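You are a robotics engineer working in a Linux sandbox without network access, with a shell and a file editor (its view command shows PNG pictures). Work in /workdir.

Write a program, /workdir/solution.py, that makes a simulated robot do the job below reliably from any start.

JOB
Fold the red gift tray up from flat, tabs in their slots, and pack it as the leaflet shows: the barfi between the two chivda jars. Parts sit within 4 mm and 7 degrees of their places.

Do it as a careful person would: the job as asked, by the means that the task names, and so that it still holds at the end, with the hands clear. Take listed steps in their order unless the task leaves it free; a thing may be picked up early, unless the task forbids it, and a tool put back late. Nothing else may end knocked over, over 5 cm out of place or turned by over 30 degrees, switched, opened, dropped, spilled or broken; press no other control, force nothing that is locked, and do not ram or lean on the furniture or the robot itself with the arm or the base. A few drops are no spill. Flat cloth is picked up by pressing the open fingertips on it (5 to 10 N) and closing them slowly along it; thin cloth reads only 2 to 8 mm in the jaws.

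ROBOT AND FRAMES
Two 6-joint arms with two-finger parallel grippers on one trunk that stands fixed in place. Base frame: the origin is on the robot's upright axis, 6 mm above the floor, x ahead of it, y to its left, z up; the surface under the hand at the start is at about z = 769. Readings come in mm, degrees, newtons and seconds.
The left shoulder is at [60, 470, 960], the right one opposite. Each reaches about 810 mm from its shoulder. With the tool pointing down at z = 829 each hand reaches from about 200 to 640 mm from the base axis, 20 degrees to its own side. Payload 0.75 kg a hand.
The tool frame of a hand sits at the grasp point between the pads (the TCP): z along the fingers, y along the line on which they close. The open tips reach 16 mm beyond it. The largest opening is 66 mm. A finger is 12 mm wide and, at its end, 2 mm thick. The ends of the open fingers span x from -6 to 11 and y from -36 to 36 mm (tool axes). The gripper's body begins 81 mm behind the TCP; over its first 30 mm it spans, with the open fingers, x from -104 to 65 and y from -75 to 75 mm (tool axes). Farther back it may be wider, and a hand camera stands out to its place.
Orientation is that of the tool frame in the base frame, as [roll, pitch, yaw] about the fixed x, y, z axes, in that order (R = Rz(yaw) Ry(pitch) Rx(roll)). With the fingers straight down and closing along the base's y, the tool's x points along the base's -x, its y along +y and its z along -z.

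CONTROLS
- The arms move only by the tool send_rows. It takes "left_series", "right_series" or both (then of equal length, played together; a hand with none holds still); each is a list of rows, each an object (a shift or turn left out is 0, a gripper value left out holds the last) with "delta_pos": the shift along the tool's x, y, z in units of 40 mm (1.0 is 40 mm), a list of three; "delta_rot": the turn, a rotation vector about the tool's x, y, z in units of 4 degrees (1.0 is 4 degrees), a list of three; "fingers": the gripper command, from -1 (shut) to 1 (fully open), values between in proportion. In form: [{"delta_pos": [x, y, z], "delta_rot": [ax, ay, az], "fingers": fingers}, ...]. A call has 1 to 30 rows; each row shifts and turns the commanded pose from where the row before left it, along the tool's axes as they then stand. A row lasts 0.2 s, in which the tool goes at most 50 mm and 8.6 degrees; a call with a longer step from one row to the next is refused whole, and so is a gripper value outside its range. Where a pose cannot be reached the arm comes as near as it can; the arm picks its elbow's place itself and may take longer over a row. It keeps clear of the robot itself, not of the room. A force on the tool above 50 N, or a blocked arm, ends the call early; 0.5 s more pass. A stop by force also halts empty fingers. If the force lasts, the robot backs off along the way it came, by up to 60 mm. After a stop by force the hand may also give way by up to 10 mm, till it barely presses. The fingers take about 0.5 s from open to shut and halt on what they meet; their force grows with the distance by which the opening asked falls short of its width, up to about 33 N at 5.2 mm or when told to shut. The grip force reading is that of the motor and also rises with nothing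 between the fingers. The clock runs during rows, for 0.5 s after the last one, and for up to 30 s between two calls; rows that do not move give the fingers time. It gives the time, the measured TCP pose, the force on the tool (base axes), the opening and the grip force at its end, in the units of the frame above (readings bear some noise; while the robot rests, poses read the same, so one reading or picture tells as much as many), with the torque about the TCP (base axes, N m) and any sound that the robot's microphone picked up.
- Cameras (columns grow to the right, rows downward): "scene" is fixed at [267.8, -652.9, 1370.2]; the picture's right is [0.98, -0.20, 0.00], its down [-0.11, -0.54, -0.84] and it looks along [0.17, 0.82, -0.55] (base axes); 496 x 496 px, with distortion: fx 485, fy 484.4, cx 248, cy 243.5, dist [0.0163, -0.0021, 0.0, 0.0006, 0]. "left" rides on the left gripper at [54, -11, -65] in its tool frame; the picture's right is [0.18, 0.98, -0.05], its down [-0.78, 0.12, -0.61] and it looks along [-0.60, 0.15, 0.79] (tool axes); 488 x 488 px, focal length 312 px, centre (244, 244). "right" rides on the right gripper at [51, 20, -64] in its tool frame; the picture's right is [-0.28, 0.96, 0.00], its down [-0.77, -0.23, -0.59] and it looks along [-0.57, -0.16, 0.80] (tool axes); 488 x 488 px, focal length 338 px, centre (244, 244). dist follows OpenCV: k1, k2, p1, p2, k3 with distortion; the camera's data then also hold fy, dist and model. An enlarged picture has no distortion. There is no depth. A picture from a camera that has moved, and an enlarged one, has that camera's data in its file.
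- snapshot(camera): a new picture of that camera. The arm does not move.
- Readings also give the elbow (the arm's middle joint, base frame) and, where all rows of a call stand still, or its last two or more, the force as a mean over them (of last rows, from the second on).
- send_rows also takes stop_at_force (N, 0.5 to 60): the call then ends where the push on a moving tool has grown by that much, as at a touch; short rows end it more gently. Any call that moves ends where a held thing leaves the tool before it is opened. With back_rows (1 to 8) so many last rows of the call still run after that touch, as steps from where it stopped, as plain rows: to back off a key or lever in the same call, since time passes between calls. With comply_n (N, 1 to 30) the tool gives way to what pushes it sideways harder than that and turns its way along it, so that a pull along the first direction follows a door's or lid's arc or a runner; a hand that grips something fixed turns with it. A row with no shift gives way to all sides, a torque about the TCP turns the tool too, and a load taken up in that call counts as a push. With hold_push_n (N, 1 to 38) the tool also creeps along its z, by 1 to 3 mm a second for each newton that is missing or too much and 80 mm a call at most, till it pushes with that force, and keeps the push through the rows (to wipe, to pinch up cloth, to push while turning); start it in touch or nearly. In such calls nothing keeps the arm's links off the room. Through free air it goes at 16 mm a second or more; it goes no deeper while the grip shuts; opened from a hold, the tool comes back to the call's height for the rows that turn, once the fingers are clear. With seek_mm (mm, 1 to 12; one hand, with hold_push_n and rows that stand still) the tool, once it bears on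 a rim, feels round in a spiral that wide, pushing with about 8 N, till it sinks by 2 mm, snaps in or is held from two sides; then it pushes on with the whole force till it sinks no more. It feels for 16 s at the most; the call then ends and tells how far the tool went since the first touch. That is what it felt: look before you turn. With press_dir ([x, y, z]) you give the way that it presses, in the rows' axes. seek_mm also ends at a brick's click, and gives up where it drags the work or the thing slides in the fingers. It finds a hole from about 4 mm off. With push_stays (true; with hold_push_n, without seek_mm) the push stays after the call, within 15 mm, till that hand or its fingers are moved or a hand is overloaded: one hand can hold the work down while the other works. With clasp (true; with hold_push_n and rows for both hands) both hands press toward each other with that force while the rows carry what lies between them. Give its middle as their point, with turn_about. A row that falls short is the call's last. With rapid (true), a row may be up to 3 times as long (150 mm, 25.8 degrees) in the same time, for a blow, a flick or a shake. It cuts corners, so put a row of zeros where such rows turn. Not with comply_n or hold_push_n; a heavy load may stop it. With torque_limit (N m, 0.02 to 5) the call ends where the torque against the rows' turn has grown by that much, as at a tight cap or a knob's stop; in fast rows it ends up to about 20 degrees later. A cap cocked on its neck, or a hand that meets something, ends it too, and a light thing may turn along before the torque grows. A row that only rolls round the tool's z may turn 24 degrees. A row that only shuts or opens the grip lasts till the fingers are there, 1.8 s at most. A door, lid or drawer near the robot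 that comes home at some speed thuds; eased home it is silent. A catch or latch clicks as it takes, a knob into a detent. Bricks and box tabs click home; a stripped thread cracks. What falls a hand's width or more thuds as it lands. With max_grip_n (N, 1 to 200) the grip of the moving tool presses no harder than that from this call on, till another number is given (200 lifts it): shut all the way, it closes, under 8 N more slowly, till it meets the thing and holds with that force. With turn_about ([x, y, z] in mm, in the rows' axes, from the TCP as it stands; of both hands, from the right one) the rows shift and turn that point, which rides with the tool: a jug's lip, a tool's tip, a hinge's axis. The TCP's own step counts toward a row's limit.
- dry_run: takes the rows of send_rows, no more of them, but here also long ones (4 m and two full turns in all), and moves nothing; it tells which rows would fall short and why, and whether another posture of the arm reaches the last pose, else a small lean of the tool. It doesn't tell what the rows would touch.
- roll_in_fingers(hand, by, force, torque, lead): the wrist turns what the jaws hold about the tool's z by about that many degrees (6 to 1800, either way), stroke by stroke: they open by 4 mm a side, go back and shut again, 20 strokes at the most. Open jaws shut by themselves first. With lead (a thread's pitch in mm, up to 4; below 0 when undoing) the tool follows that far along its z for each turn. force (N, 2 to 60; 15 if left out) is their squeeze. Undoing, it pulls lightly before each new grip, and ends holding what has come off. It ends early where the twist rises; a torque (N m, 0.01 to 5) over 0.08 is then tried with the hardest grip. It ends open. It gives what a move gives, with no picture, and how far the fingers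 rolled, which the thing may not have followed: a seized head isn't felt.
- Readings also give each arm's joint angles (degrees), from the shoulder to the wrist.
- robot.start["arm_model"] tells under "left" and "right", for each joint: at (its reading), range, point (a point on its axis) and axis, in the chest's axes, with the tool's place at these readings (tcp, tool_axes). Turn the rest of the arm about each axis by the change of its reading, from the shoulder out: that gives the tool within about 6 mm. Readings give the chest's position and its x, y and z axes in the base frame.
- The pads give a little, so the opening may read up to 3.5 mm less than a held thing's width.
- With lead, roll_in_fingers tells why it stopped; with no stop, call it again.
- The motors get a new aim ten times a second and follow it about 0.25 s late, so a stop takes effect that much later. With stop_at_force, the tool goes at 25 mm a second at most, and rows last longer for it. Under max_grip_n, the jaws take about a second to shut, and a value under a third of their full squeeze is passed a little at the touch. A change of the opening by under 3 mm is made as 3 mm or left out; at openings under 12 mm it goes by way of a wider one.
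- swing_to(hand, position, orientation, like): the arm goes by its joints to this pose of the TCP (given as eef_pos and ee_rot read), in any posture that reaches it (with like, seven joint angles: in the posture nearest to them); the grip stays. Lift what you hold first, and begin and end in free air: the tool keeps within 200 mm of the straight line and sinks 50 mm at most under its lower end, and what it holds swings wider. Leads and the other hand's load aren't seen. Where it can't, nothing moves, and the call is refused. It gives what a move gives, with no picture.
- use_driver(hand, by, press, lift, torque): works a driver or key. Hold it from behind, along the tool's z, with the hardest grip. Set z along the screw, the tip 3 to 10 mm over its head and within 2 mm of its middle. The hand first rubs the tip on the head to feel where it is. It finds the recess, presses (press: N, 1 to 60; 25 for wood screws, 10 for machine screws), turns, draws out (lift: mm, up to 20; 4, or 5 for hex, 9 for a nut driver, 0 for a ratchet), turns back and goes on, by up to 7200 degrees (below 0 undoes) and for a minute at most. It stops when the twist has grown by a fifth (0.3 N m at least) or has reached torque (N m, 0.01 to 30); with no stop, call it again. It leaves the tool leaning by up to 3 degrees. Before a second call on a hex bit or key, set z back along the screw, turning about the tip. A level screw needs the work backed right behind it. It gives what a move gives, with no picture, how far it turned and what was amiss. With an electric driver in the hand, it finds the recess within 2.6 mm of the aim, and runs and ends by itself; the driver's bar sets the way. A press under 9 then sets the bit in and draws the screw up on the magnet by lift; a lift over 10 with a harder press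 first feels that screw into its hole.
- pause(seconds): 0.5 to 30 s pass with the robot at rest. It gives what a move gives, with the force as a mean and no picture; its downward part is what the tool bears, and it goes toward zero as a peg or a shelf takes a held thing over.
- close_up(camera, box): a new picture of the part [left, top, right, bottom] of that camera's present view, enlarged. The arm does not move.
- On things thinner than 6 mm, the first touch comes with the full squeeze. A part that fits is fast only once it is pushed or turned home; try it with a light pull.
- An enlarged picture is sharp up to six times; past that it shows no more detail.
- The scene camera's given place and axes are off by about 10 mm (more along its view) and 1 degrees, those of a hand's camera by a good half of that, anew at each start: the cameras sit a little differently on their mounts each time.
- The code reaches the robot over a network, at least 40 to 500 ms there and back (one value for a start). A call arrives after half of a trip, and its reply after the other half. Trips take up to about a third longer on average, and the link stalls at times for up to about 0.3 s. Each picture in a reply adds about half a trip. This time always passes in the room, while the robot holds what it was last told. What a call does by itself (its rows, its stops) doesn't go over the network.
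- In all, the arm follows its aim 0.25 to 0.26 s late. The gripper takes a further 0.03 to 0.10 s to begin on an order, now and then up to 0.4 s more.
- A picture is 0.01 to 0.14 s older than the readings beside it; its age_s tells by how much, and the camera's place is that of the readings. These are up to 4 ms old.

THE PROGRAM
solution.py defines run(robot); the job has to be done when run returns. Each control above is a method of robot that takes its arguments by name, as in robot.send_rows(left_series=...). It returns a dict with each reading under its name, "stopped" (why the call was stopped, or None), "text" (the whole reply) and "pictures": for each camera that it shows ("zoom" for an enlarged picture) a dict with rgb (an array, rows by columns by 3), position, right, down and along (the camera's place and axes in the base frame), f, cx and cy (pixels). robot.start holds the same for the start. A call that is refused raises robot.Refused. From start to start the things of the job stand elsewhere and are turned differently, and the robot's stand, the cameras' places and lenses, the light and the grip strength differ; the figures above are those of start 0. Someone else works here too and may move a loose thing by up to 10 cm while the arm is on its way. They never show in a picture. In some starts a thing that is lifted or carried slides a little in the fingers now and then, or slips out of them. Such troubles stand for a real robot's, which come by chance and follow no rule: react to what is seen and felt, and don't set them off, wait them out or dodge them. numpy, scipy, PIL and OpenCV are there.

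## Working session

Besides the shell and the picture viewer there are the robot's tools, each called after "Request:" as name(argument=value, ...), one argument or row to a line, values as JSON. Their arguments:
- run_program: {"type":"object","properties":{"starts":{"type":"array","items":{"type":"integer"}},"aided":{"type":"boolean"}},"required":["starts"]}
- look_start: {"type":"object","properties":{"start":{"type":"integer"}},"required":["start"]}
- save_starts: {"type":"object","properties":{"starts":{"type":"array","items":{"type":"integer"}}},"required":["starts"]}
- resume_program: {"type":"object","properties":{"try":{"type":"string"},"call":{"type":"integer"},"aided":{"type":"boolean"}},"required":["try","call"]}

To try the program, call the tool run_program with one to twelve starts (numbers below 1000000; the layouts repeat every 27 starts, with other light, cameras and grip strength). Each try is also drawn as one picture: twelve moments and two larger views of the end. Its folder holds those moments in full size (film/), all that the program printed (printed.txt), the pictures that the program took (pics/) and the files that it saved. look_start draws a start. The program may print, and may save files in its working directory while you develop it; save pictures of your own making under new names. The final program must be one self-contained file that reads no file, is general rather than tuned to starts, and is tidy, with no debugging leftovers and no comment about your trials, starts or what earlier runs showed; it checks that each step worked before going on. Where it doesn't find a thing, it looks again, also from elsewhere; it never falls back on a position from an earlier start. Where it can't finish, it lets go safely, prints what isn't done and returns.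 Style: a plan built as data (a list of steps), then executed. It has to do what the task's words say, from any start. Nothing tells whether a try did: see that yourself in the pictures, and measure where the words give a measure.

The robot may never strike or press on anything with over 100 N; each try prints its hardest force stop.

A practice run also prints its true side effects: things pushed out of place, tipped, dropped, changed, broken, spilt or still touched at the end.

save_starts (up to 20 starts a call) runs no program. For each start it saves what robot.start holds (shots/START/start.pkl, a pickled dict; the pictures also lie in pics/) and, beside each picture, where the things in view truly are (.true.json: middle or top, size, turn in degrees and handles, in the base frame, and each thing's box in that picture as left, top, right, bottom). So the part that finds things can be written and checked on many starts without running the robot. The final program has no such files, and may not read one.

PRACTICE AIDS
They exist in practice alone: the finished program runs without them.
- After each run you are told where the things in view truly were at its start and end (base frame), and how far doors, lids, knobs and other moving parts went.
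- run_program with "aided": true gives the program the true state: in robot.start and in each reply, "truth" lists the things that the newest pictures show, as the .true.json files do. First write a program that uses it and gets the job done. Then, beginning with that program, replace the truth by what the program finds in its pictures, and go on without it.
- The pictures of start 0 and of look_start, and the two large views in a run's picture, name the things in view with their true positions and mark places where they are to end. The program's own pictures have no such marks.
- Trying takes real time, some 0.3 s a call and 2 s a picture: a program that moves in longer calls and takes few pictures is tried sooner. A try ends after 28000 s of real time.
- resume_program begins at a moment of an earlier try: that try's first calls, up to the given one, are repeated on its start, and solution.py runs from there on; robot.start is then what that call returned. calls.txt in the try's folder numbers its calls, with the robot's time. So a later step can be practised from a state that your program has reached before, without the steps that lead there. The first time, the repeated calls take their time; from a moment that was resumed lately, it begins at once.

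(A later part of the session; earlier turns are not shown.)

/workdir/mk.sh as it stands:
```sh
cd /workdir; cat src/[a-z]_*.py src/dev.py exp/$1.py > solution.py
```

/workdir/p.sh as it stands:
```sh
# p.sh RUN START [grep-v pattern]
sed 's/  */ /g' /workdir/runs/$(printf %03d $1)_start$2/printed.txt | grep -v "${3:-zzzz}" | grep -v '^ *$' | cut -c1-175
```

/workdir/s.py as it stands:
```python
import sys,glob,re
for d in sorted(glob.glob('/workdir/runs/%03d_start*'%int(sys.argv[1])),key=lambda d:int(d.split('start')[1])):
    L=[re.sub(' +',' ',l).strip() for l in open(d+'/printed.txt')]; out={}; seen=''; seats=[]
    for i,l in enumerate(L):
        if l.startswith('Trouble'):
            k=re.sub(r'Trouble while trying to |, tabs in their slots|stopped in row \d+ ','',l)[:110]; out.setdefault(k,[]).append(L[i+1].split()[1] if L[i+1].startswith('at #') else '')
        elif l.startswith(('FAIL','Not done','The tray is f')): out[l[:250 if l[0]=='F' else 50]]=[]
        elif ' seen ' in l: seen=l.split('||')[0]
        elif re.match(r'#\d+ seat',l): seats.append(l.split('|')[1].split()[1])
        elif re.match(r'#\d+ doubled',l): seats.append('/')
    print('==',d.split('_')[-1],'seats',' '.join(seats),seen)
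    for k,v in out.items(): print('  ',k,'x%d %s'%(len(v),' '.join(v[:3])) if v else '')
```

Request:
run_program(
  starts=[41,43,45],
)

```text
start 41: the program ran to its end; ended at 973 s after 533 calls; force stops 0; side effects: none; picture: runs/097_start41/film.png
truly, at the start (base frame, mm): gift tray middle [508.0, 221.0, 774.0], turned -77.0 degrees; barfi pack middle [641.0, -188.0, 799.0], turned 82.0 degrees; chivda jar middle [456.0, -132.0, 809.0], turned 121.0 degrees; chivda jar middle [553.0, -167.0, 809.0], turned -53.0 degrees; gift tray front wall middle [410.0, 198.0, 774.0], turned to 0.0 degrees (shut 90.0, open 0.0); gift tray right front ear middle [442.0, 65.0, 774.0], turned to 0.0 degrees (shut 90.0, open 0.0); gift tray left front ear middle [380.0, 330.0, 774.0], turned to 0.0 degrees (shut 90.0, open 0.0); gift tray right outer wall middle [540.0, 84.0, 774.0], turned to 0.0 degrees (shut 90.0, open 0.0); gift tray left outer wall middle [475.0, 357.0, 774.0], turned to 0.0 degrees (shut 90.0, open 0.0); gift tray right wall top middle [548.0, 50.0, 774.0], turned to 0.0 degrees (shut 90.0, open 0.0); gift tray left wall top middle [467.0, 391.0, 774.0], turned to 0.0 degrees (shut 90.0, open 0.0); gift tray right inner wall middle [556.0, 17.0, 774.0], turned to 0.0 degrees (shut 90.0, open 0.0); gift tray back wall middle [606.0, 244.0, 774.0], turned to 0.0 degrees (shut 90.0, open 0.0); snack board middle [547.0, -138.0, 778.0], turned -109.0 degrees; gift tray left inner wall middle [460.0, 424.0, 774.0], turned to 0.0 degrees (shut 90.0, open 0.0); gift tray right back ear middle [635.0, 111.0, 774.0], turned to 0.0 degrees (shut 90.0, open 0.0)
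truly, at the end (base frame, mm): gift tray middle [447.0, 209.0, 774.0], turned 124.0 degrees; barfi pack middle [448.0, 210.0, 792.0], turned 34.0 degrees; chivda jar middle [412.0, 260.0, 801.0], turned 121.0 degrees; chivda jar middle [480.0, 159.0, 801.0], turned -51.0 degrees; kitchen roll middle [593.0, -403.0, 888.0], turned 167.0 degrees; gift tray back wall middle [390.0, 170.0, 806.0], turned to 89.5 degrees (shut 90.0, open 0.0); gift tray right wall top middle [388.0, 296.0, 837.0], turned to 93.6 degrees (shut 90.0, open 0.0); gift tray right outer wall middle [386.0, 299.0, 806.0], turned to 89.6 degrees (shut 90.0, open 0.0); gift tray right inner wall middle [390.0, 293.0, 806.0], turned to 85.7 degrees (shut 90.0, open 0.0); gift tray left back ear middle [475.0, 101.0, 805.0], turned to 89.6 degrees (shut 90.0, open 0.0); gift tray left wall top middle [506.0, 123.0, 837.0], turned to 94.2 degrees (shut 90.0, open 0.0); snack board middle [547.0, -138.0, 778.0], turned -109.0 degrees; gift tray left inner wall middle [504.0, 126.0, 806.0], turned to 85.1 degrees (shut 90.0, open 0.0); gift tray left outer wall middle [508.0, 120.0, 806.0], turned to 89.6 degrees (shut 90.0, open 0.0)
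truly, parts that move: gift tray front wall turns from 90 (shut) to 0 (open) degrees: 0 at the start, 0 to 146.4 on the way, 89.2 at the end; gift tray right front ear turns from 90 (shut) to 0 (open) degrees: 0 at the start, -26.7 to 140.3 on the way, 89.6 at the end; gift tray left front ear turns from 90 (shut) to 0 (open) degrees: 0 at the start, -26.7 to 140.4 on the way, 89.6 at the end; gift tray right outer wall turns from 90 (shut) to 0 (open) degrees: 0 at the start, -0.2 to 90.5 on the way, 89.6 at the end; gift tray left outer wall turns from 90 (shut) to 0 (open) degrees: 0 at the start, -0.1 to 94.9 on the way, 89.6 at the end; gift tray right wall top turns from 90 (shut) to 0 (open) degrees: 0 at the start, -0.4 to 95.1 on the way, 93.6 at the end; gift tray left wall top turns from 90 (shut) to 0 (open) degrees: 0 at the start, -0.4 to 95.2 on the way, 94.2 at the end; gift tray right inner wall turns from 90 (shut) to 0 (open) degrees: 0 at the start, 0 to 139.3 on the way, 85.7 at the end
The tray is folded and packed.

start 43: the program ran to its end; ended at 1126 s after 564 calls; force stops 0; side effects: none; picture: runs/097_start43/film.png
truly, at the start (base frame, mm): gift tray middle [325.0, 264.0, 731.0], turned -87.0 degrees; barfi pack middle [534.0, -114.0, 755.0], turned -124.0 degrees; chivda jar middle [362.0, -111.0, 765.0], turned 133.0 degrees; chivda jar middle [442.0, -100.0, 765.0], turned 131.0 degrees; snack board middle [443.0, -111.0, 735.0], turned -85.0 degrees; gift tray right inner wall middle [337.0, 55.0, 731.0], turned to 0.0 degrees (shut 90.0, open 0.0); gift tray right wall top middle [335.0, 90.0, 731.0], turned to 0.0 degrees (shut 90.0, open 0.0); gift tray back wall middle [425.0, 270.0, 731.0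], turned to 0.0 degrees (shut 90.0, open 0.0); gift tray right outer wall middle [333.0, 125.0, 731.0], turned to 0.0 degrees (shut 90.0, open 0.0); gift tray right back ear middle [432.0, 134.0, 731.0], turned to 0.0 degrees (shut 90.0, open 0.0); gift tray front wall middle [224.0, 258.0, 731.0], turned to 0.0 degrees (shut 90.0, open 0.0); gift tray right front ear middle [234.0, 123.0, 731.0], turned to 0.0 degrees (shut 90.0, open 0.0); gift tray left outer wall middle [317.0, 404.0, 731.0], turned to 0.0 degrees (shut 90.0, open 0.0); gift tray left back ear middle [416.0, 406.0, 731.0], turned to 0.0 degrees (shut 90.0, open 0.0); gift tray left front ear middle [218.0, 394.0, 731.0], turned to 0.0 degrees (shut 90.0, open 0.0); gift tray left wall top middle [315.0, 439.0, 731.0], turned to 0.0 degrees (shut 90.0, open 0.0)
truly, at the end (base frame, mm): gift tray middle [357.0, 251.0, 731.0], turned 67.0 degrees; barfi pack middle [356.0, 253.0, 749.0], turned 157.0 degrees; chivda jar middle [332.0, 194.0, 758.0], turned 116.0 degrees; chivda jar middle [381.0, 306.0, 758.0], turned 131.0 degrees; gift tray left wall top middle [315.0, 154.0, 794.0], turned to 94.1 degrees (shut 90.0, open 0.0); gift tray left back ear middle [280.0, 169.0, 762.0], turned to 89.6 degrees (shut 90.0, open 0.0); gift tray left outer wall middle [314.0, 151.0, 763.0], turned to 89.6 degrees (shut 90.0, open 0.0); gift tray left inner wall middle [317.0, 158.0, 763.0], turned to 85.3 degrees (shut 90.0, open 0.0); gift tray back wall middle [293.0, 278.0, 763.0], turned to 89.3 degrees (shut 90.0, open 0.0); gift tray left front ear middle [351.0, 139.0, 762.0], turned to 89.6 degrees (shut 90.0, open 0.0); gift tray front wall middle [421.0, 223.0, 763.0], turned to 89.3 degrees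 (shut 90.0, open 0.0); gift tray right wall top middle [399.0, 347.0, 794.0], turned to 93.6 degrees (shut 90.0, open 0.0); gift tray right inner wall middle [397.0, 344.0, 763.0], turned to 85.8 degrees (shut 90.0, open 0.0); gift tray right outer wall middle [400.0, 350.0, 763.0], turned to 89.6 degrees (shut 90.0, open 0.0); snack board middle [443.0, -111.0, 735.0], turned -85.0 degrees
truly, parts that move: gift tray right inner wall turns from 90 (shut) to 0 (open) degrees: 0 at the start, -0.1 to 139.3 on the way, 85.8 at the end; gift tray right wall top turns from 90 (shut) to 0 (open) degrees: 0 at the start, -0.2 to 95.1 on the way, 93.6 at the end; gift tray back wall turns from 90 (shut) to 0 (open) degrees: 0 at the start, 0 to 145.2 on the way, 89.3 at the end; gift tray right outer wall turns from 90 (shut) to 0 (open) degrees: 0 at the start, -0.1 to 90.5 on the way, 89.6 at the end; gift tray right back ear turns from 90 (shut) to 0 (open) degrees: 0 at the start, -19 to 132.7 on the way, 89.6 at the end; gift tray front wall turns from 90 (shut) to 0 (open) degrees: 0 at the start, 0 to 143.6 on the way, 89.3 at the end; gift tray right front ear turns from 90 (shut) to 0 (open) degrees: 0 at the start, -18.7 to 133.9 on the way, 89.6 at the end; gift tray left outer wall turns from 90 (shut) to 0 (open) degrees: 0 at the start, -0.2 to 94 on the way, 89.6 at the end
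The tray is folded and packed.

start 45: the program ran to its end; ended at 1102 s after 630 calls; force stops 0; side effects: none; picture: runs/097_start45/film.png
truly, at the start (base frame, mm): gift tray middle [434.0, 182.0, 745.0], turned -93.0 degrees; barfi pack middle [447.0, -146.0, 770.0], turned -76.0 degrees; chivda jar middle [258.0, -175.0, 779.0], turned -47.0 degrees; chivda jar middle [378.0, -151.0, 779.0], turned -28.0 degrees; gift tray front wall middle [333.0, 187.0, 745.0], turned to 0.0 degrees (shut 90.0, open 0.0); snack board middle [365.0, -170.0, 748.0], turned -76.0 degrees; gift tray right front ear middle [328.0, 51.0, 745.0], turned to 0.0 degrees (shut 90.0, open 0.0); gift tray right outer wall middle [427.0, 42.0, 745.0], turned to 0.0 degrees (shut 90.0, open 0.0); gift tray left front ear middle [342.0, 323.0, 745.0], turned to 0.0 degrees (shut 90.0, open 0.0); gift tray back wall middle [534.0, 177.0, 745.0], turned to 0.0 degrees (shut 90.0, open 0.0); gift tray left outer wall middle [441.0, 322.0, 745.0], turned to 0.0 degrees (shut 90.0, open 0.0); gift tray right wall top middle [425.0, 7.0, 745.0], turned to 0.0 degrees (shut 90.0, open 0.0); gift tray left wall top middle [443.0, 357.0, 745.0], turned to 0.0 degrees (shut 90.0, open 0.0); gift tray right back ear middle [526.0, 41.0, 745.0], turned to 0.0 degrees (shut 90.0, open 0.0); gift tray right inner wall middle [423.0, -27.0, 745.0], turned to 0.0 degrees (shut 90.0, open 0.0); gift tray left back ear middle [540.0, 313.0, 745.0], turned to 0.0 degrees (shut 90.0, open 0.0)
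truly, at the end (base frame, mm): gift tray middle [333.0, 162.0, 745.0], turned 67.0 degrees; barfi pack middle [332.0, 163.0, 762.0], turned -23.0 degrees; chivda jar middle [308.0, 106.0, 772.0], turned 9.0 degrees; chivda jar middle [357.0, 220.0, 772.0], turned 49.0 degrees; gift tray right wall top middle [375.0, 259.0, 807.0], turned to 93.7 degrees (shut 90.0, open 0.0); gift tray back wall middle [269.0, 190.0, 776.0], turned to 89.2 degrees (shut 90.0, open 0.0); gift tray right inner wall middle [373.0, 255.0, 776.0], turned to 85.6 degrees (shut 90.0, open 0.0); gift tray right outer wall middle [376.0, 262.0, 776.0], turned to 89.6 degrees (shut 90.0, open 0.0); gift tray left wall top middle [291.0, 65.0, 807.0], turned to 94.8 degrees (shut 90.0, open 0.0); gift tray front wall middle [396.0, 135.0, 776.0], turned to 90.0 degrees (shut 90.0, open 0.0); gift tray left inner wall middle [293.0, 69.0, 776.0], turned to 84.5 degrees (shut 90.0, open 0.0); gift tray left outer wall middle [290.0, 62.0, 776.0], turned to 89.6 degrees (shut 90.0, open 0.0); snack board middle [365.0, -170.0, 748.0], turned -76.0 degrees; press plunger middle [598.0, -332.0, 837.0], turned -136.0 degrees
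truly, parts that move: gift tray front wall turns from 90 (shut) to 0 (open) degrees: 0 at the start, 0 to 147.2 on the way, 90 at the end; gift tray right front ear turns from 90 (shut) to 0 (open) degrees: 0 at the start, -25.2 to 164.2 on the way, 89.6 at the end; gift tray right outer wall turns from 90 (shut) to 0 (open) degrees: 0 at the start, -0.4 to 90.5 on the way, 89.6 at the end; gift tray left front ear turns from 90 (shut) to 0 (open) degrees: 0 at the start, -25.2 to 140.6 on the way, 89.6 at the end; gift tray back wall turns from 90 (shut) to 0 (open) degrees: 0 at the start, 0 to 142.9 on the way, 89.2 at the end; gift tray left outer wall turns from 90 (shut) to 0 (open) degrees: 0 at the start, -0.1 to 92.4 on the way, 89.6 at the end; gift tray right wall top turns from 90 (shut) to 0 (open) degrees: 0 at the start, -0.7 to 95.1 on the way, 93.7 at the end; gift tray left wall top turns from 90 (shut) to 0 (open) degrees: 0 at the start, -0.2 to 95.2 on the way, 94.8 at the end
Trouble while trying to close the other end, tabs in their slots: the right hand was stopped: right hand out of reach, approached as far as the arm can.
Trouble while trying to close the other end, tabs in their slots: the right hand was stopped: right hand out of reach, approached as far as the arm can.
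Trouble while trying to close the other end, tabs in their slots: the right hand was stopped: right hand out of reach, approached as far as the arm can.
Trouble while trying to close the other end, tabs in their slots: the right hand was stopped: right hand out of reach, approached as far as the arm can.
Trouble while trying to close the other end, tabs in their slots: the right hand was stopped: right hand out of reach, approached as far as the arm can.
The tray is folded and packed.
```

```bash
cd /workdir && cp solution.py old/final_097.py && sh mk.sh e8
```

```text
(no output)
```

Request:
run_program(
  starts=[45,47,48,49,50,51],
  aided=true,
)

```text
start 45: the program ran to its end; ended at 1017 s after 594 calls; force stops 0; side effects: none; picture: runs/098_start45/film.png
truly, at the start (base frame, mm): gift tray middle [434.0, 182.0, 745.0], turned -93.0 degrees; barfi pack middle [447.0, -146.0, 770.0], turned -76.0 degrees; chivda jar middle [258.0, -175.0, 779.0], turned -47.0 degrees; chivda jar middle [378.0, -151.0, 779.0], turned -28.0 degrees; gift tray front wall middle [333.0, 187.0, 745.0], turned to 0.0 degrees (shut 90.0, open 0.0); snack board middle [365.0, -170.0, 748.0], turned -76.0 degrees; gift tray right front ear middle [328.0, 51.0, 745.0], turned to 0.0 degrees (shut 90.0, open 0.0); gift tray right outer wall middle [427.0, 42.0, 745.0], turned to 0.0 degrees (shut 90.0, open 0.0); gift tray left front ear middle [342.0, 323.0, 745.0], turned to 0.0 degrees (shut 90.0, open 0.0); gift tray back wall middle [534.0, 177.0, 745.0], turned to 0.0 degrees (shut 90.0, open 0.0); gift tray left outer wall middle [441.0, 322.0, 745.0], turned to 0.0 degrees (shut 90.0, open 0.0); gift tray right wall top middle [425.0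, 7.0, 745.0], turned to 0.0 degrees (shut 90.0, open 0.0); gift tray left wall top middle [443.0, 357.0, 745.0], turned to 0.0 degrees (shut 90.0, open 0.0); gift tray right back ear middle [526.0, 41.0, 745.0], turned to 0.0 degrees (shut 90.0, open 0.0); gift tray right inner wall middle [423.0, -27.0, 745.0], turned to 0.0 degrees (shut 90.0, open 0.0); gift tray left back ear middle [540.0, 313.0, 745.0], turned to 0.0 degrees (shut 90.0, open 0.0)
truly, at the end (base frame, mm): gift tray middle [333.0, 170.0, 745.0], turned 60.0 degrees; barfi pack middle [333.0, 171.0, 762.0], turned -30.0 degrees; chivda jar middle [303.0, 117.0, 772.0], turned 30.0 degrees; chivda jar middle [363.0, 222.0, 772.0], turned 48.0 degrees; gift tray right wall top middle [386.0, 260.0, 807.0], turned to 93.6 degrees (shut 90.0, open 0.0); gift tray back wall middle [273.0, 205.0, 776.0], turned to 89.1 degrees (shut 90.0, open 0.0); gift tray right inner wall middle [384.0, 257.0, 776.0], turned to 85.8 degrees (shut 90.0, open 0.0); gift tray right outer wall middle [388.0, 263.0, 776.0], turned to 89.6 degrees (shut 90.0, open 0.0); gift tray left wall top middle [280.0, 79.0, 807.0], turned to 94.8 degrees (shut 90.0, open 0.0); gift tray left back ear middle [247.0, 98.0, 775.0], turned to 89.6 degrees (shut 90.0, open 0.0); gift tray front wall middle [393.0, 135.0, 776.0], turned to 89.6 degrees (shut 90.0, open 0.0); gift tray left inner wall middle [282.0, 82.0, 776.0], turned to 85.0 degrees (shut 90.0, open 0.0); gift tray left outer wall middle [278.0, 76.0, 776.0], turned to 89.6 degrees (shut 90.0, open 0.0); gift tray left front ear middle [313.0, 60.0, 775.0], turned to 89.6 degrees (shut 90.0, open 0.0); snack board middle [365.0, -170.0, 748.0], turned -76.0 degrees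; press plunger middle [598.0, -332.0, 837.0], turned -136.0 degrees
truly, parts that move: gift tray front wall turns from 90 (shut) to 0 (open) degrees: 0 at the start, 0 to 146.2 on the way, 89.6 at the end; gift tray right front ear turns from 90 (shut) to 0 (open) degrees: 0 at the start, -24.8 to 163.9 on the way, 89.6 at the end; gift tray right outer wall turns from 90 (shut) to 0 (open) degrees: 0 at the start, -0.7 to 90.5 on the way, 89.6 at the end; gift tray left front ear turns from 90 (shut) to 0 (open) degrees: 0 at the start, -24.8 to 140.4 on the way, 89.6 at the end; gift tray back wall turns from 90 (shut) to 0 (open) degrees: 0 at the start, 0 to 143.7 on the way, 89.1 at the end; gift tray left outer wall turns from 90 (shut) to 0 (open) degrees: 0 at the start, -0.1 to 93.6 on the way, 89.6 at the end; gift tray right wall top turns from 90 (shut) to 0 (open) degrees: 0 at the start, -0.8 to 95.1 on the way, 93.6 at the end; gift tray left wall top turns from 90 (shut) to 0 (open) degrees: 0 at the start, -0.3 to 95.2 on the way, 94.8 at the end

start 47: the program ran to its end; ended at 1313 s after 677 calls; force stops 0; side effects: none; picture: runs/098_start47/film.png
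truly, at the start (base frame, mm): gift tray middle [437.0, 271.0, 776.0], turned -61.0 degrees; barfi pack middle [545.0, -196.0, 801.0], turned -46.0 degrees; chivda jar middle [335.0, -150.0, 810.0], turned -175.0 degrees; chivda jar middle [449.0, -197.0, 810.0], turned 48.0 degrees; gift tray front wall middle [349.0, 223.0, 776.0], turned to 0.0 degrees (shut 90.0, open 0.0); snack board middle [443.0, -166.0, 780.0], turned -98.0 degrees; gift tray right front ear middle [416.0, 104.0, 776.0], turned to 0.0 degrees (shut 90.0, open 0.0); gift tray left front ear middle [284.0, 343.0, 776.0], turned to 0.0 degrees (shut 90.0, open 0.0); gift tray right outer wall middle [505.0, 149.0, 776.0], turned to 0.0 degrees (shut 90.0, open 0.0); gift tray right wall top middle [522.0, 118.0, 776.0], turned to 0.0 degrees (shut 90.0, open 0.0); gift tray left outer wall middle [369.0, 394.0, 776.0], turned to 0.0 degrees (shut 90.0, open 0.0); gift tray right inner wall middle [538.0, 88.0, 776.0], turned to 0.0 degrees (shut 90.0, open 0.0); gift tray left wall top middle [353.0, 425.0, 776.0], turned to 0.0 degrees (shut 90.0, open 0.0); gift tray back wall middle [525.0, 320.0, 776.0], turned to 0.0 degrees (shut 90.0, open 0.0); gift tray right back ear middle [590.0, 200.0, 776.0], turned to 0.0 degrees (shut 90.0, open 0.0); gift tray left inner wall middle [336.0, 455.0, 776.0], turned to 0.0 degrees (shut 90.0, open 0.0)
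truly, at the end (base frame, mm): gift tray middle [376.0, 183.0, 776.0], turned 68.0 degrees; barfi pack middle [378.0, 183.0, 794.0], turned -21.0 degrees; chivda jar middle [398.0, 241.0, 803.0], turned 172.0 degrees; chivda jar middle [353.0, 126.0, 803.0], turned 57.0 degrees; gift tray back wall middle [311.0, 208.0, 808.0], turned to 89.4 degrees (shut 90.0, open 0.0); gift tray right wall top middle [414.0, 281.0, 839.0], turned to 93.7 degrees (shut 90.0, open 0.0); snack board middle [443.0, -166.0, 780.0], turned -98.0 degrees; gift tray right outer wall middle [416.0, 284.0, 808.0], turned to 89.6 degrees (shut 90.0, open 0.0); gift tray right inner wall middle [413.0, 277.0, 808.0], turned to 85.7 degrees (shut 90.0, open 0.0); gift tray right front ear middle [450.0, 266.0, 807.0], turned to 89.6 degrees (shut 90.0, open 0.0); gift tray left wall top middle [337.0, 85.0, 839.0], turned to 94.8 degrees (shut 90.0, open 0.0); gift tray left inner wall middle [338.0, 88.0, 808.0], turned to 84.5 degrees (shut 90.0, open 0.0); gift tray left outer wall middle [336.0, 82.0, 808.0], turned to 89.6 degrees (shut 90.0, open 0.0)
truly, parts that move: gift tray front wall turns from 90 (shut) to 0 (open) degrees: 0 at the start, 0 to 144.7 on the way, 89.2 at the end; gift tray right front ear turns from 90 (shut) to 0 (open) degrees: 0 at the start, -21.3 to 134.3 on the way, 89.6 at the end; gift tray left front ear turns from 90 (shut) to 0 (open) degrees: 0 at the start, -21.3 to 132.6 on the way, 89.6 at the end; gift tray right outer wall turns from 90 (shut) to 0 (open) degrees: 0 at the start, -0.4 to 90.5 on the way, 89.6 at the end; gift tray right wall top turns from 90 (shut) to 0 (open) degrees: 0 at the start, -0.8 to 95.1 on the way, 93.7 at the end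; gift tray left outer wall turns from 90 (shut) to 0 (open) degrees: 0 at the start, -0.1 to 91.1 on the way, 89.6 at the end; gift tray right inner wall turns from 90 (shut) to 0 (open) degrees: 0 at the start, 0 to 138.1 on the way, 85.7 at the end; gift tray left wall top turns from 90 (shut) to 0 (open) degrees: 0 at the start, -0.4 to 95.2 on the way, 94.8 at the end

start 48: the program ran to its end; ended at 1049 s after 459 calls; force stops 0; side effects: none; picture: runs/098_start48/film.png
truly, at the start (base frame, mm): gift tray middle [555.0, 262.0, 796.0], turned -92.0 degrees; barfi pack middle [616.0, -127.0, 819.0], turned 91.0 degrees; chivda jar middle [443.0, -104.0, 829.0], turned -14.0 degrees; chivda jar middle [524.0, -87.0, 829.0], turned 118.0 degrees; gift tray right front ear middle [450.0, 130.0, 796.0], turned to 0.0 degrees (shut 90.0, open 0.0); gift tray front wall middle [454.0, 266.0, 796.0], turned to 0.0 degrees (shut 90.0, open 0.0); gift tray right outer wall middle [549.0, 122.0, 796.0], turned to 0.0 degrees (shut 90.0, open 0.0); gift tray right wall top middle [548.0, 87.0, 796.0], turned to 0.0 degrees (shut 90.0, open 0.0); gift tray right inner wall middle [547.0, 53.0, 796.0], turned to 0.0 degrees (shut 90.0, open 0.0); gift tray left front ear middle [461.0, 402.0, 796.0], turned to 0.0 degrees (shut 90.0, open 0.0); snack board middle [529.0, -108.0, 799.0], turned -92.0 degrees; gift tray right back ear middle [649.0, 122.0, 796.0], turned to 0.0 degrees (shut 90.0, open 0.0); gift tray back wall middle [655.0, 258.0, 796.0], turned to 0.0 degrees (shut 90.0, open 0.0); gift tray left outer wall middle [560.0, 402.0, 796.0], turned to 0.0 degrees (shut 90.0, open 0.0)
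truly, at the end (base frame, mm): gift tray middle [419.0, 249.0, 796.0], turned 71.0 degrees; barfi pack middle [616.0, -127.0, 819.0], turned 91.0 degrees; chivda jar middle [443.0, -104.0, 829.0], turned -14.0 degrees; chivda jar middle [524.0, -87.0, 829.0], turned 118.0 degrees; gift tray back wall middle [353.0, 271.0, 827.0], turned to 89.1 degrees (shut 90.0, open 0.0); gift tray right back ear middle [417.0, 361.0, 826.0], turned to 89.6 degrees (shut 90.0, open 0.0); gift tray right wall top middle [454.0, 348.0, 858.0], turned to 93.5 degrees (shut 90.0, open 0.0); gift tray left back ear middle [348.0, 162.0, 826.0], turned to 89.6 degrees (shut 90.0, open 0.0); gift tray right inner wall middle [452.0, 344.0, 827.0], turned to 85.8 degrees (shut 90.0, open 0.0); gift tray right outer wall middle [455.0, 351.0, 827.0], turned to 89.6 degrees (shut 90.0, open 0.0); gift tray left wall top middle [385.0, 149.0, 858.0], turned to 95.0 degrees (shut 90.0, open 0.0); gift tray left inner wall middle [386.0, 153.0, 827.0], turned to 84.9 degrees (shut 90.0, open 0.0); gift tray left outer wall middle [384.0, 146.0, 827.0], turned to 89.6 degrees (shut 90.0, open 0.0); gift tray right front ear middle [490.0, 335.0, 826.0], turned to 89.6 degrees (shut 90.0, open 0.0); snack board middle [529.0, -108.0, 799.0], turned -92.0 degrees
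truly, parts that move: gift tray right front ear turns from 90 (shut) to 0 (open) degrees: 0 at the start, -17.2 to 134.8 on the way, 89.6 at the end; gift tray front wall turns from 90 (shut) to 0 (open) degrees: 0 at the start, 0 to 142.9 on the way, 89.1 at the end; gift tray right outer wall turns from 90 (shut) to 0 (open) degrees: 0 at the start, -0.1 to 90.5 on the way, 89.6 at the end; gift tray right wall top turns from 90 (shut) to 0 (open) degrees: 0 at the start, -0.4 to 95.1 on the way, 93.5 at the end; gift tray right inner wall turns from 90 (shut) to 0 (open) degrees: 0 at the start, 0 to 140 on the way, 85.8 at the end; gift tray left front ear turns from 90 (shut) to 0 (open) degrees: 0 at the start, -17.2 to 132.8 on the way, 89.6 at the end; gift tray right back ear turns from 90 (shut) to 0 (open) degrees: 0 at the start, -13.3 to 125.9 on the way, 89.6 at the end; gift tray back wall turns from 90 (shut) to 0 (open) degrees: 0 at the start, 0 to 142.2 on the way, 89.1 at the end

start 49: the program ran to its end; ended at 992 s after 545 calls; force stops 1, the hardest at 57 N; side effects: none; picture: runs/098_start49/film.png
truly, at the start (base frame, mm): gift tray middle [453.0, 68.0, 782.0], turned -87.0 degrees; barfi pack middle [582.0, -321.0, 805.0], turned -68.0 degrees; chivda jar middle [400.0, -328.0, 815.0], turned -176.0 degrees; chivda jar middle [510.0, -326.0, 815.0], turned 177.0 degrees; gift tray front wall middle [353.0, 64.0, 782.0], turned to 0.0 degrees (shut 90.0, open 0.0); gift tray right front ear middle [360.0, -72.0, 782.0], turned to 0.0 degrees (shut 90.0, open 0.0); gift tray right outer wall middle [460.0, -72.0, 782.0], turned to 0.0 degrees (shut 90.0, open 0.0); gift tray left front ear middle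 [348.0, 200.0, 782.0], turned to 0.0 degrees (shut 90.0, open 0.0); gift tray right wall top middle [461.0, -107.0, 782.0], turned to 0.0 degrees (shut 90.0, open 0.0); gift tray left outer wall middle [447.0, 208.0, 782.0], turned to 0.0 degrees (shut 90.0, open 0.0); gift tray back wall middle [554.0, 73.0, 782.0], turned to 0.0 degrees (shut 90.0, open 0.0); gift tray right inner wall middle [463.0, -141.0, 782.0], turned to 0.0 degrees (shut 90.0, open 0.0); gift tray left wall top middle [446.0, 243.0, 782.0], turned to 0.0 degrees (shut 90.0, open 0.0); gift tray right back ear middle [559.0, -63.0, 782.0], turned to 0.0 degrees (shut 90.0, open 0.0); snack board middle [487.0, -340.0, 785.0], turned -85.0 degrees; gift tray left inner wall middle [444.0, 277.0, 782.0], turned to 0.0 degrees (shut 90.0, open 0.0)
truly, at the end (base frame, mm): gift tray middle [361.0, -9.0, 782.0], turned 91.0 degrees; barfi pack middle [582.0, -321.0, 805.0], turned -68.0 degrees; chivda jar middle [400.0, -328.0, 815.0], turned -176.0 degrees; chivda jar middle [510.0, -326.0, 815.0], turned 177.0 degrees; gift tray right inner wall middle [357.0, 182.0, 816.0], turned to 58.7 degrees (shut 90.0, open 0.0); gift tray right wall top middle [357.0, 165.0, 788.0], turned to 0.7 degrees (shut 90.0, open 0.0); gift tray right back ear middle [318.0, 106.0, 812.0], turned to 67.4 degrees (shut 90.0, open 0.0); kitchen roll middle [488.0, -573.0, 895.0], turned 40.0 degrees; gift tray right outer wall middle [358.0, 130.0, 784.0], turned to 5.3 degrees (shut 90.0, open 0.0); gift tray left wall top middle [364.0, -115.0, 844.0], turned to 93.8 degrees (shut 90.0, open 0.0); gift tray left back ear middle [326.0, -115.0, 812.0], turned to 89.6 degrees (shut 90.0, open 0.0); snack board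 middle [487.0, -340.0, 785.0], turned -85.0 degrees; gift tray right front ear middle [399.0, 105.0, 813.0], turned to 73.9 degrees (shut 90.0, open 0.0); gift tray left outer wall middle [364.0, -118.0, 813.0], turned to 89.6 degrees (shut 90.0, open 0.0); gift tray left inner wall middle [364.0, -111.0, 813.0], turned to 85.6 degrees (shut 90.0, open 0.0); gift tray left front ear middle [403.0, -113.0, 813.0], turned to 89.6 degrees (shut 90.0, open 0.0)
truly, parts that move: gift tray front wall turns from 90 (shut) to 0 (open) degrees: 0 at the start, 0 to 144.7 on the way, 87.7 at the end; gift tray right front ear turns from 90 (shut) to 0 (open) degrees: 0 at the start, -22.2 to 133.7 on the way, 73.9 at the end; gift tray right outer wall turns from 90 (shut) to 0 (open) degrees: 0 at the start, -0.1 to 20.4 on the way, 5.3 at the end; gift tray left front ear turns from 90 (shut) to 0 (open) degrees: 0 at the start, -22.2 to 133.3 on the way, 89.6 at the end; gift tray right wall top turns from 90 (shut) to 0 (open) degrees: 0 at the start, -0.3 to 12.9 on the way, 0.7 at the end; gift tray left outer wall turns from 90 (shut) to 0 (open) degrees: 0 at the start, -0.1 to 95.3 on the way, 89.6 at the end; gift tray back wall turns from 90 (shut) to 0 (open) degrees: 0 at the start, 0 to 141.9 on the way, 89 at the end; gift tray right inner wall turns from 90 (shut) to 0 (open) degrees: 0 at the start, 0 to 102.6 on the way, 58.7 at the end

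start 50: the program ran to its end; ended at 898 s after 530 calls; force stops 0; side effects: none; picture: runs/098_start50/film.png
truly, at the start (base frame, mm): gift tray middle [421.0, 216.0, 733.0], turned -71.0 degrees; barfi pack middle [550.0, -121.0, 758.0], turned 143.0 degrees; chivda jar middle [377.0, -173.0, 768.0], turned 86.0 degrees; chivda jar middle [439.0, -134.0, 768.0], turned 51.0 degrees; gift tray front wall middle [326.0, 183.0, 733.0], turned to 0.0 degrees (shut 90.0, open 0.0); gift tray right front ear middle [371.0, 55.0, 733.0], turned to 0.0 degrees (shut 90.0, open 0.0); gift tray right outer wall middle [466.0, 83.0, 733.0], turned to 0.0 degrees (shut 90.0, open 0.0); snack board middle [448.0, -150.0, 737.0], turned -74.0 degrees; gift tray left front ear middle [283.0, 313.0, 733.0], turned to 0.0 degrees (shut 90.0, open 0.0); gift tray right wall top middle [477.0, 50.0, 733.0], turned to 0.0 degrees (shut 90.0, open 0.0); gift tray right inner wall middle [488.0, 18.0, 733.0], turned to 0.0 degrees (shut 90.0, open 0.0); gift tray left outer wall middle [376.0, 348.0, 733.0], turned to 0.0 degrees (shut 90.0, open 0.0); gift tray back wall middle [516.0, 248.0, 733.0], turned to 0.0 degrees (shut 90.0, open 0.0); gift tray right back ear middle [559.0, 119.0, 733.0], turned to 0.0 degrees (shut 90.0, open 0.0); gift tray left wall top middle [365.0, 381.0, 733.0], turned to 0.0 degrees (shut 90.0, open 0.0); gift tray left inner wall middle [354.0, 414.0, 733.0], turned to 0.0 degrees (shut 90.0, open 0.0)
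truly, at the end (base frame, mm): gift tray middle [407.0, 160.0, 733.0], turned 113.0 degrees; barfi pack middle [407.0, 160.0, 750.0], turned -156.0 degrees; chivda jar middle [433.0, 105.0, 760.0], turned 80.0 degrees; chivda jar middle [384.0, 216.0, 760.0], turned 44.0 degrees; gift tray right wall top middle [366.0, 256.0, 796.0], turned to 93.5 degrees (shut 90.0, open 0.0); gift tray right outer wall middle [364.0, 259.0, 765.0], turned to 89.6 degrees (shut 90.0, open 0.0); gift tray right inner wall middle [367.0, 253.0, 765.0], turned to 85.8 degrees (shut 90.0, open 0.0); gift tray right front ear middle [401.0, 271.0, 764.0], turned to 89.6 degrees (shut 90.0, open 0.0); gift tray back wall middle [344.0, 132.0, 765.0], turned to 89.7 degrees (shut 90.0, open 0.0); gift tray front wall middle [471.0, 187.0, 765.0], turned to 89.3 degrees (shut 90.0, open 0.0); gift tray left wall top middle [449.0, 63.0, 796.0], turned to 93.7 degrees (shut 90.0, open 0.0)
truly, parts that move: gift tray front wall turns from 90 (shut) to 0 (open) degrees: 0 at the start, 0 to 144.2 on the way, 89.3 at the end; gift tray right front ear turns from 90 (shut) to 0 (open) degrees: 0 at the start, -21.3 to 134.4 on the way, 89.6 at the end; gift tray right outer wall turns from 90 (shut) to 0 (open) degrees: 0 at the start, -0.1 to 90.5 on the way, 89.6 at the end; gift tray left front ear turns from 90 (shut) to 0 (open) degrees: 0 at the start, -21.3 to 132.9 on the way, 89.6 at the end; gift tray right wall top turns from 90 (shut) to 0 (open) degrees: 0 at the start, -0.3 to 95.1 on the way, 93.5 at the end; gift tray right inner wall turns from 90 (shut) to 0 (open) degrees: 0 at the start, -0.1 to 136.6 on the way, 85.8 at the end; gift tray left outer wall turns from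 90 (shut) to 0 (open) degrees: 0 at the start, -0.1 to 94.7 on the way, 89.6 at the end; gift tray back wall turns from 90 (shut) to 0 (open) degrees: 0 at the start, 0 to 145.1 on the way, 89.7 at the end

start 51: the program ran to its end; ended at 952 s after 564 calls; force stops 0; side effects: none; picture: runs/098_start51/film.png
truly, at the start (base frame, mm): gift tray middle [484.0, 192.0, 745.0], turned -89.0 degrees; barfi pack middle [557.0, -142.0, 770.0], turned 110.0 degrees; chivda jar middle [338.0, -121.0, 779.0], turned 47.0 degrees; chivda jar middle [458.0, -115.0, 779.0], turned -81.0 degrees; snack board middle [448.0, -140.0, 748.0], turned -98.0 degrees; gift tray front wall middle [383.0, 191.0, 745.0], turned to 0.0 degrees (shut 90.0, open 0.0); gift tray right front ear middle [387.0, 55.0, 745.0], turned to 0.0 degrees (shut 90.0, open 0.0); gift tray right inner wall middle [487.0, -17.0, 745.0], turned to 0.0 degrees (shut 90.0, open 0.0); gift tray right outer wall middle [486.0, 52.0, 745.0], turned to 0.0 degrees (shut 90.0, open 0.0); gift tray left front ear middle [383.0, 327.0, 745.0], turned to 0.0 degrees (shut 90.0, open 0.0); gift tray right wall top middle [487.0, 17.0, 745.0], turned to 0.0 degrees (shut 90.0, open 0.0); kitchen roll middle [630.0, -404.0, 858.0], turned -61.0 degrees; gift tray left outer wall middle [482.0, 332.0, 745.0], turned to 0.0 degrees (shut 90.0, open 0.0); gift tray back wall middle [585.0, 193.0, 745.0], turned to 0.0 degrees (shut 90.0, open 0.0); gift tray left wall top middle [482.0, 367.0, 745.0], turned to 0.0 degrees (shut 90.0, open 0.0); gift tray right back ear middle [585.0, 57.0, 745.0], turned to 0.0 degrees (shut 90.0, open 0.0)
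truly, at the end (base frame, mm): gift tray middle [434.0, 181.0, 745.0], turned 116.0 degrees; barfi pack middle [433.0, 182.0, 762.0], turned 26.0 degrees; chivda jar middle [461.0, 125.0, 772.0], turned 44.0 degrees; chivda jar middle [408.0, 236.0, 772.0], turned -115.0 degrees; gift tray back wall middle [371.0, 152.0, 776.0], turned to 89.9 degrees (shut 90.0, open 0.0); gift tray right wall top middle [388.0, 276.0, 807.0], turned to 93.5 degrees (shut 90.0, open 0.0); gift tray right outer wall middle [387.0, 279.0, 776.0], turned to 89.6 degrees (shut 90.0, open 0.0); gift tray right inner wall middle [390.0, 273.0, 776.0], turned to 85.8 degrees (shut 90.0, open 0.0); kitchen roll middle [630.0, -404.0, 858.0], turned -61.0 degrees; snack board middle [448.0, -140.0, 748.0], turned -98.0 degrees; gift tray left back ear middle [445.0, 70.0, 775.0], turned to 89.6 degrees (shut 90.0, open 0.0); gift tray left wall top middle [479.0, 87.0, 807.0], turned to 94.1 degrees (shut 90.0, open 0.0); gift tray left inner wall middle [477.0, 90.0, 776.0], turned to 85.2 degrees (shut 90.0, open 0.0); gift tray left outer wall middle [481.0, 84.0, 776.0], turned to 89.6 degrees (shut 90.0, open 0.0); gift tray front wall middle [496.0, 211.0, 776.0], turned to 89.3 degrees (shut 90.0, open 0.0)
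truly, parts that move: gift tray front wall turns from 90 (shut) to 0 (open) degrees: 0 at the start, 0 to 145.7 on the way, 89.3 at the end; gift tray right front ear turns from 90 (shut) to 0 (open) degrees: 0 at the start, -24.8 to 132.7 on the way, 89.6 at the end; gift tray right inner wall turns from 90 (shut) to 0 (open) degrees: 0 at the start, 0 to 134.1 on the way, 85.8 at the end; gift tray right outer wall turns from 90 (shut) to 0 (open) degrees: 0 at the start, -0.2 to 90.5 on the way, 89.6 at the end; gift tray left front ear turns from 90 (shut) to 0 (open) degrees: 0 at the start, -24.8 to 134 on the way, 89.6 at the end; gift tray right wall top turns from 90 (shut) to 0 (open) degrees: 0 at the start, -0.3 to 95.1 on the way, 93.5 at the end; gift tray left outer wall turns from 90 (shut) to 0 (open) degrees: 0 at the start, -0.1 to 95.7 on the way, 89.6 at the end; gift tray back wall turns from 90 (shut) to 0 (open) degrees: 0 at the start, 0 to 143.2 on the way, 89.9 at the end
```

```bash
cd /workdir && python3 s.py 98
```

```text
== start45 seats / 91 95 / 95 95 #593 t1014 seen b in 1.2 0.0 y89.6 (e 0.4 -0.5) | j in 59.6 0.5 (e -0.4 0.4) | j in -61.3 0.2 (e -0.4 0.7) 
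   close the other end: the right hand was stopped: right hand out of reach, approached as far as the arm can. x2 #306 #319
   put the barfi in the middle: the right hand was stopped: (right hand): the held thing left the tool; the comma x1 #445
   The tray is folded and packed. 
== start47 seats / 92 95 / 93 95 #676 t1309 seen b in 0.8 -2.0 y90.2 (e 0.0 -0.1) | j in 62.2 0.1 (e 0.2 -1.2) | j in -61.0 0.8 (e 0.5 0.9) 
   The tray is folded and packed. 
== start48 seats / 70 81 95 / 95 95 #458 t1016 seen 
   bring the tray within reach: there is no place for the tray within reach. x4 #449 #452 #455
   Not done: bring the tray within reach; put the bar 
== start49 seats / 92 95 
   close one end: the left hand was stopped: (left hand): the force on the tool passed its limit at 57 N (the rea x1 #215
   Not done: close the other end, tabs in their slots 
== start50 seats / 95 95 / 95 95 #529 t895 seen b in -0.1 0.7 y90.1 (e -0.1 0.7) | j in 60.0 0.5 (e -0.5 1.2) | j in -60.3 -1.1 (e 0.4 1.3) 
   The tray is folded and packed. 
== start51 seats / 94 95 / 81 95 #562 t947 seen b in 0.0 0.6 y90.0 (e -1.3 0.2) | j in 59.6 0.1 (e -1.2 0.8) | j in -62.1 -0.2 (e 0.0 -0.4) 
   The tray is folded and packed. 
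```

```bash
cd /workdir; sh p.sh 98 49 'settle\|let_go\|glance' | sed -n '/seat/,$p' | cut -c1-150 | head -70; echo; sh p.sh 98 45 | grep -B4 -A3 'Trouble' | cut -c1-160 | head -40
```

```text
#270 seat 15 42 | 89 92 88 ( 85 85 90 90 ) | tips 95.1 0.2 36.9 / 102.7 -46.2 67.0 F -12 -2 38 w 55.9 10.6 tray 2 0 0
#277 seat 6 37 | 90 95 85 ( 87 87 90 90 ) | tips 95.5 1.6 35.2 / 103.0 -44.9 66.3 F -3 0 39 w 56.4 11.3 tray 2 0 0
#284 t503 look at 401 74 95 | 87 88 90 90 -8 -11 90 90 90 2 0 0 | ex 96 2 99 2 96 2 || err -0.5 -0.0 0.0 -0.1 | 87 87 90 90 -7 -6 90 95 85 0 0 0
> turn to the other end
> bring the tray within reach
#295 t528 look at 425 102 106 | 88 90 -6 -7 90 90 0 0 1 90 90 90 | ex 99 1 || err -0.3 0.3 0.0 0.5 | 88 90 -6 -7 90 90 0 0 0 90 94 86
> crease the inner wall
 pin -2.1 -1.6 4.2 64.0 1.7 -> -1.9 4.2 60.4 2.2 8.0
#310 t553 look at 426 103 106 | 88 90 -6 -7 90 90 0 0 15 90 90 90 | ex 99 2 99 2 || err 0.3 0.3 0.0 0.0 | 88 90 -6 -7 90 90 0 0 12 90 94 86
> hold the tray down
> fold an ear in
#329 t585 look at 429 103 93 | 89 90 79 -7 90 90 -1 0 13 90 90 90 | ex 99 2 96 2 || err 1.1 -0.1 0.0 0.8 | 89 90 68 -7 90 90 0 0 12 90 94 85
> fold an ear in
#339 t608 look at 428 104 92 | 90 90 76 80 90 90 0 0 13 90 90 90 | ex 98 2 98 3 || err 0.2 0.4 0.0 0.1 | 89 90 68 74 90 90 0 0 12 90 94 85
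> stand the end flap up
#345 upright 45 | 20 13 91 ( 85 87 71 75 ) | tips 105.9 -18.4 111.9 / 109.8 -18.2 115.1 F 17 3 1 w 5.1 29.2 tray -26 -2 23
#352 t640 look at 426 76 91 | 88 87 74 80 90 90 5 2 63 90 90 90 | ex 75 7 94 2 83 2 || err 7.9 0.5 0.0 0.0 | 87 87 68 74 90 90 5 1 55 90 95 85
> hold the tray down
> stand the end flap up
#367 upright 45 | 20 12 95 ( 85 87 71 75 ) | tips 101.6 -16.5 105.4 / 105.2 -16.4 108.3 F 25 10 2 w 4.6 29.1 tray -27 15 19
#374 t680 look at 405 48 90 | 88 87 74 80 90 90 3 2 57 90 90 90 | ex 76 6 96 2 99 2 || err 0.1 0.2 0.0 0.6 | 87 88 68 74 90 90 5 1 58 90 93 86
> hold the tray down
> stand the end flap up
#388 upright 45 | 19 10 98 ( 85 87 70 75 ) | tips 94.9 -9.6 105.0 / 97.9 -9.5 107.3 F 22 10 2 w 3.8 28.6 tray -37 6 19
#395 t720 look at 393 10 90 | 88 88 74 80 90 90 3 2 58 90 90 90 | ex 78 5 99 2 99 2 || err -1.7 -0.2 0.0 0.6 | 88 88 68 74 90 90 5 1 59 90 94 86
> hold the tray down
> stand the end flap up
#410 upright 25 | 19 8 85 ( 85 87 70 75 ) | tips 100.9 -17.9 105.7 / 103.7 -17.8 107.2 F 14 1 2 w 3.2 28.7 tray -42 6 17
#417 t761 look at 379 -27 89 | 88 87 74 80 90 90 4 2 59 90 90 90 | ex 80 5 97 1 98 1 || err -0.6 0.4 0.0 0.2 | 88 88 68 74 90 90 5 1 59 90 93 86
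> hold the tray down
> stand the end flap up
#432 upright 19 | 13 5 82 ( 87 88 68 74 ) | tips 83.8 -2.5 105.7 / 85.6 -2.5 106.3 F 19 11 -1 w 1.9 29.2 tray -71 9 19
#439 t801 look at 369 -67 89 | 88 88 74 80 90 90 3 2 60 90 90 90 | ex 78 5 90 2 96 1 || err 1.4 -0.6 0.0 0.3 | 87 88 67 74 90 90 5 1 59 90 93 86
> bring the tray within reach
#449 t818 look at 374 -8 89 | 90 88 71 75 90 90 3 2 58 90 90 90 | ex 99 2 || err -1.4 0.3 0.0 0.1 | 89 88 67 74 90 90 5 1 59 90 93 86
> hold the tray down
> stand the end flap up
#463 upright 19 | 20 9 82 ( 85 87 70 75 ) | tips 100.6 -17.8 105.8 / 104.6 -17.6 107.4 F 27 10 0 w 4.3 29.2 tray -43 -1 17
#470 t857 look at 364 -47 90 | 88 87 71 75 90 90 3 2 59 90 90 90 | ex 78 5 93 2 98 2 || err -0.9 0.5 0.0 0.6 | 88 88 68 74 90 90 5 1 59 90 94 86
> bring the tray within reach
#480 t875 look at 382 -3 90 | 90 88 68 73 90 90 3 2 58 90 90 90 | ex 99 2 || err -0.7 0.0 0.0 0.8 | 89 88 68 74 90 90 5 1 59 90 94 86
> hold the tray down
> stand the end flap up
#494 upright 19 | 20 9 82 ( 85 87 71 75 ) | tips 101.2 -19.2 104.2 / 105.0 -19.1 105.7 F 26 10 0 w 4.1 28.6 tray -43 -4 16
#501 t914 look at 377 -40 90 | 89 87 68 69 90 90 4 2 63 90 90 90 | ex 75 5 94 2 96 2 || err 3.7 0.0 0.0 0.7 | 87 88 68 74 90 90 5 1 59 90 94 86
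> bring the tray within reach
#511 t930 look at 381 0 90 | 89 88 67 72 90 90 3 2 58 90 90 90 | ex 99 2 || err -0.8 -0.5 0.0 0.9 | 89 88 68 74 90 90 5 1 59 90 94 86
> hold the tray down
> stand the end flap up
#526 upright 25 | 13 6 86 ( 87 88 68 74 ) | tips 82.5 -2.0 105.5 / 84.3 -2.0 106.3 F 19 10 -2 w 1.9 28.8 tray -69 14 20
#533 t971 look at 364 -43 91 | 88 88 67 72 90 90 3 2 60 90 90 90 | ex 79 5 90 2 97 1 || err 0.2 -0.5 0.0 0.7 | 87 88 68 74 90 90 5 1 59 90 94 86
> bring the tray within reach
#543 t988 look at 368 -14 91 | 90 88 65 73 90 90 3 2 58 90 90 90 | ex 99 2 || err -1.2 -0.4 0.0 0.9 | 89 88 67 74 90 90 5 1 59 90 94 86
Not done: close the other end, tabs in their slots; bring the tray within reach; put the barfi in the middle; put a jar on one side; put a jar on the 

 pin -2.7 -3.1 2.9 62.7 0.3 -> -3.1 2.7 58.0 0.1 8.9
#300 t533 look at 356 225 59 | 88 89 0 -9 90 90 0 0 21 90 90 90 | ex 98 2 98 2 || err 1.3 0.0 0.0 -0.1 | 88 89 0 -9 90 90 0 0 24 90 94 86
> hold the tray down
 glance 0.98 0.01 0.8 0.1
Trouble while trying to close the other end, tabs in their slots: the right hand was stopped: right hand out of reach, approached as far as the arm can.
 at #306 [('hold_down', 1224), ('go', 363)]
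 #307 r let_go tips -100.0 -33.2 67.3 / -99.7 30.5 67.2 err -1.3 -0.7 -2.1 F 2 2 9 w 63.7 0.1
#313 t553 look at 352 215 60 | 88 89 0 -9 90 90 0 0 21 90 90 90 | ex 98 1 88 3 85 3 98 2 98 2 60 19 41 29 || err 0.7 0.5 0.0 0.2 | 88 89 0 -9 90 90 0 0 23 90 95
> hold the tray down
 glance 0.98 0.01 0.5 0.1
Trouble while trying to close the other end, tabs in their slots: the right hand was stopped: right hand out of reach, approached as far as the arm can.
 at #319 [('hold_down', 1224), ('go', 363)]
 #320 r let_go tips -99.5 -32.1 67.5 / -99.7 32.6 67.5 err -1.1 0.2 -1.2 F 0 3 11 w 64.8 0.1
#326 t575 look at 351 202 61 | 88 89 0 -10 90 90 0 0 21 90 90 90 | ex 98 1 89 3 98 2 98 2 98 2 48 18 43 30 || err 1.3 -0.6 0.0 -0.3 | 88 89 0 -9 90 90 0 -1 22 9
--
#438 t776 seen b 458 -138 10 y104.8 (e 3.9 -0.6) || 98b
#440 t778 seen b 459 -139 10 y104.8 (e 3.3 -1.5) || 95b 45-
 STOPPED stopped in row 6 (right hand): the held thing left the tool; the commanded pose is now the measured one
 #445 r set_down tips -204.8 -266.1 92.9 / -222.7 -247.6 102.3 err 0.0 0.0 0.0 F 3 -1 0 w 27.4 0.1
Trouble while trying to put the barfi in the middle: the right hand was stopped: stopped in row 6 (right hand): the held thing left the tool; the commanded pose
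 at #445 [('pack', 1935), ('set_aside', 1856), ('carry', 1826), ('set_down', 1803), ('go', 363)]
 #446 r let_go tips -191.3 -274.7 95.7 / -223.9 -240.7 111.6 err 5.6 -0.8 6.2 F 11 -6 -3 w 49.7 0.1
#451 t796 look at 341 174 60 | 89 89 90 90 90 90 90 90 90 90 90 90 | ex 99 2 || err 0.5 0.2 0.0 -0.2 | 89 90 90 90 90 90 90 94 86 90 95 85
```

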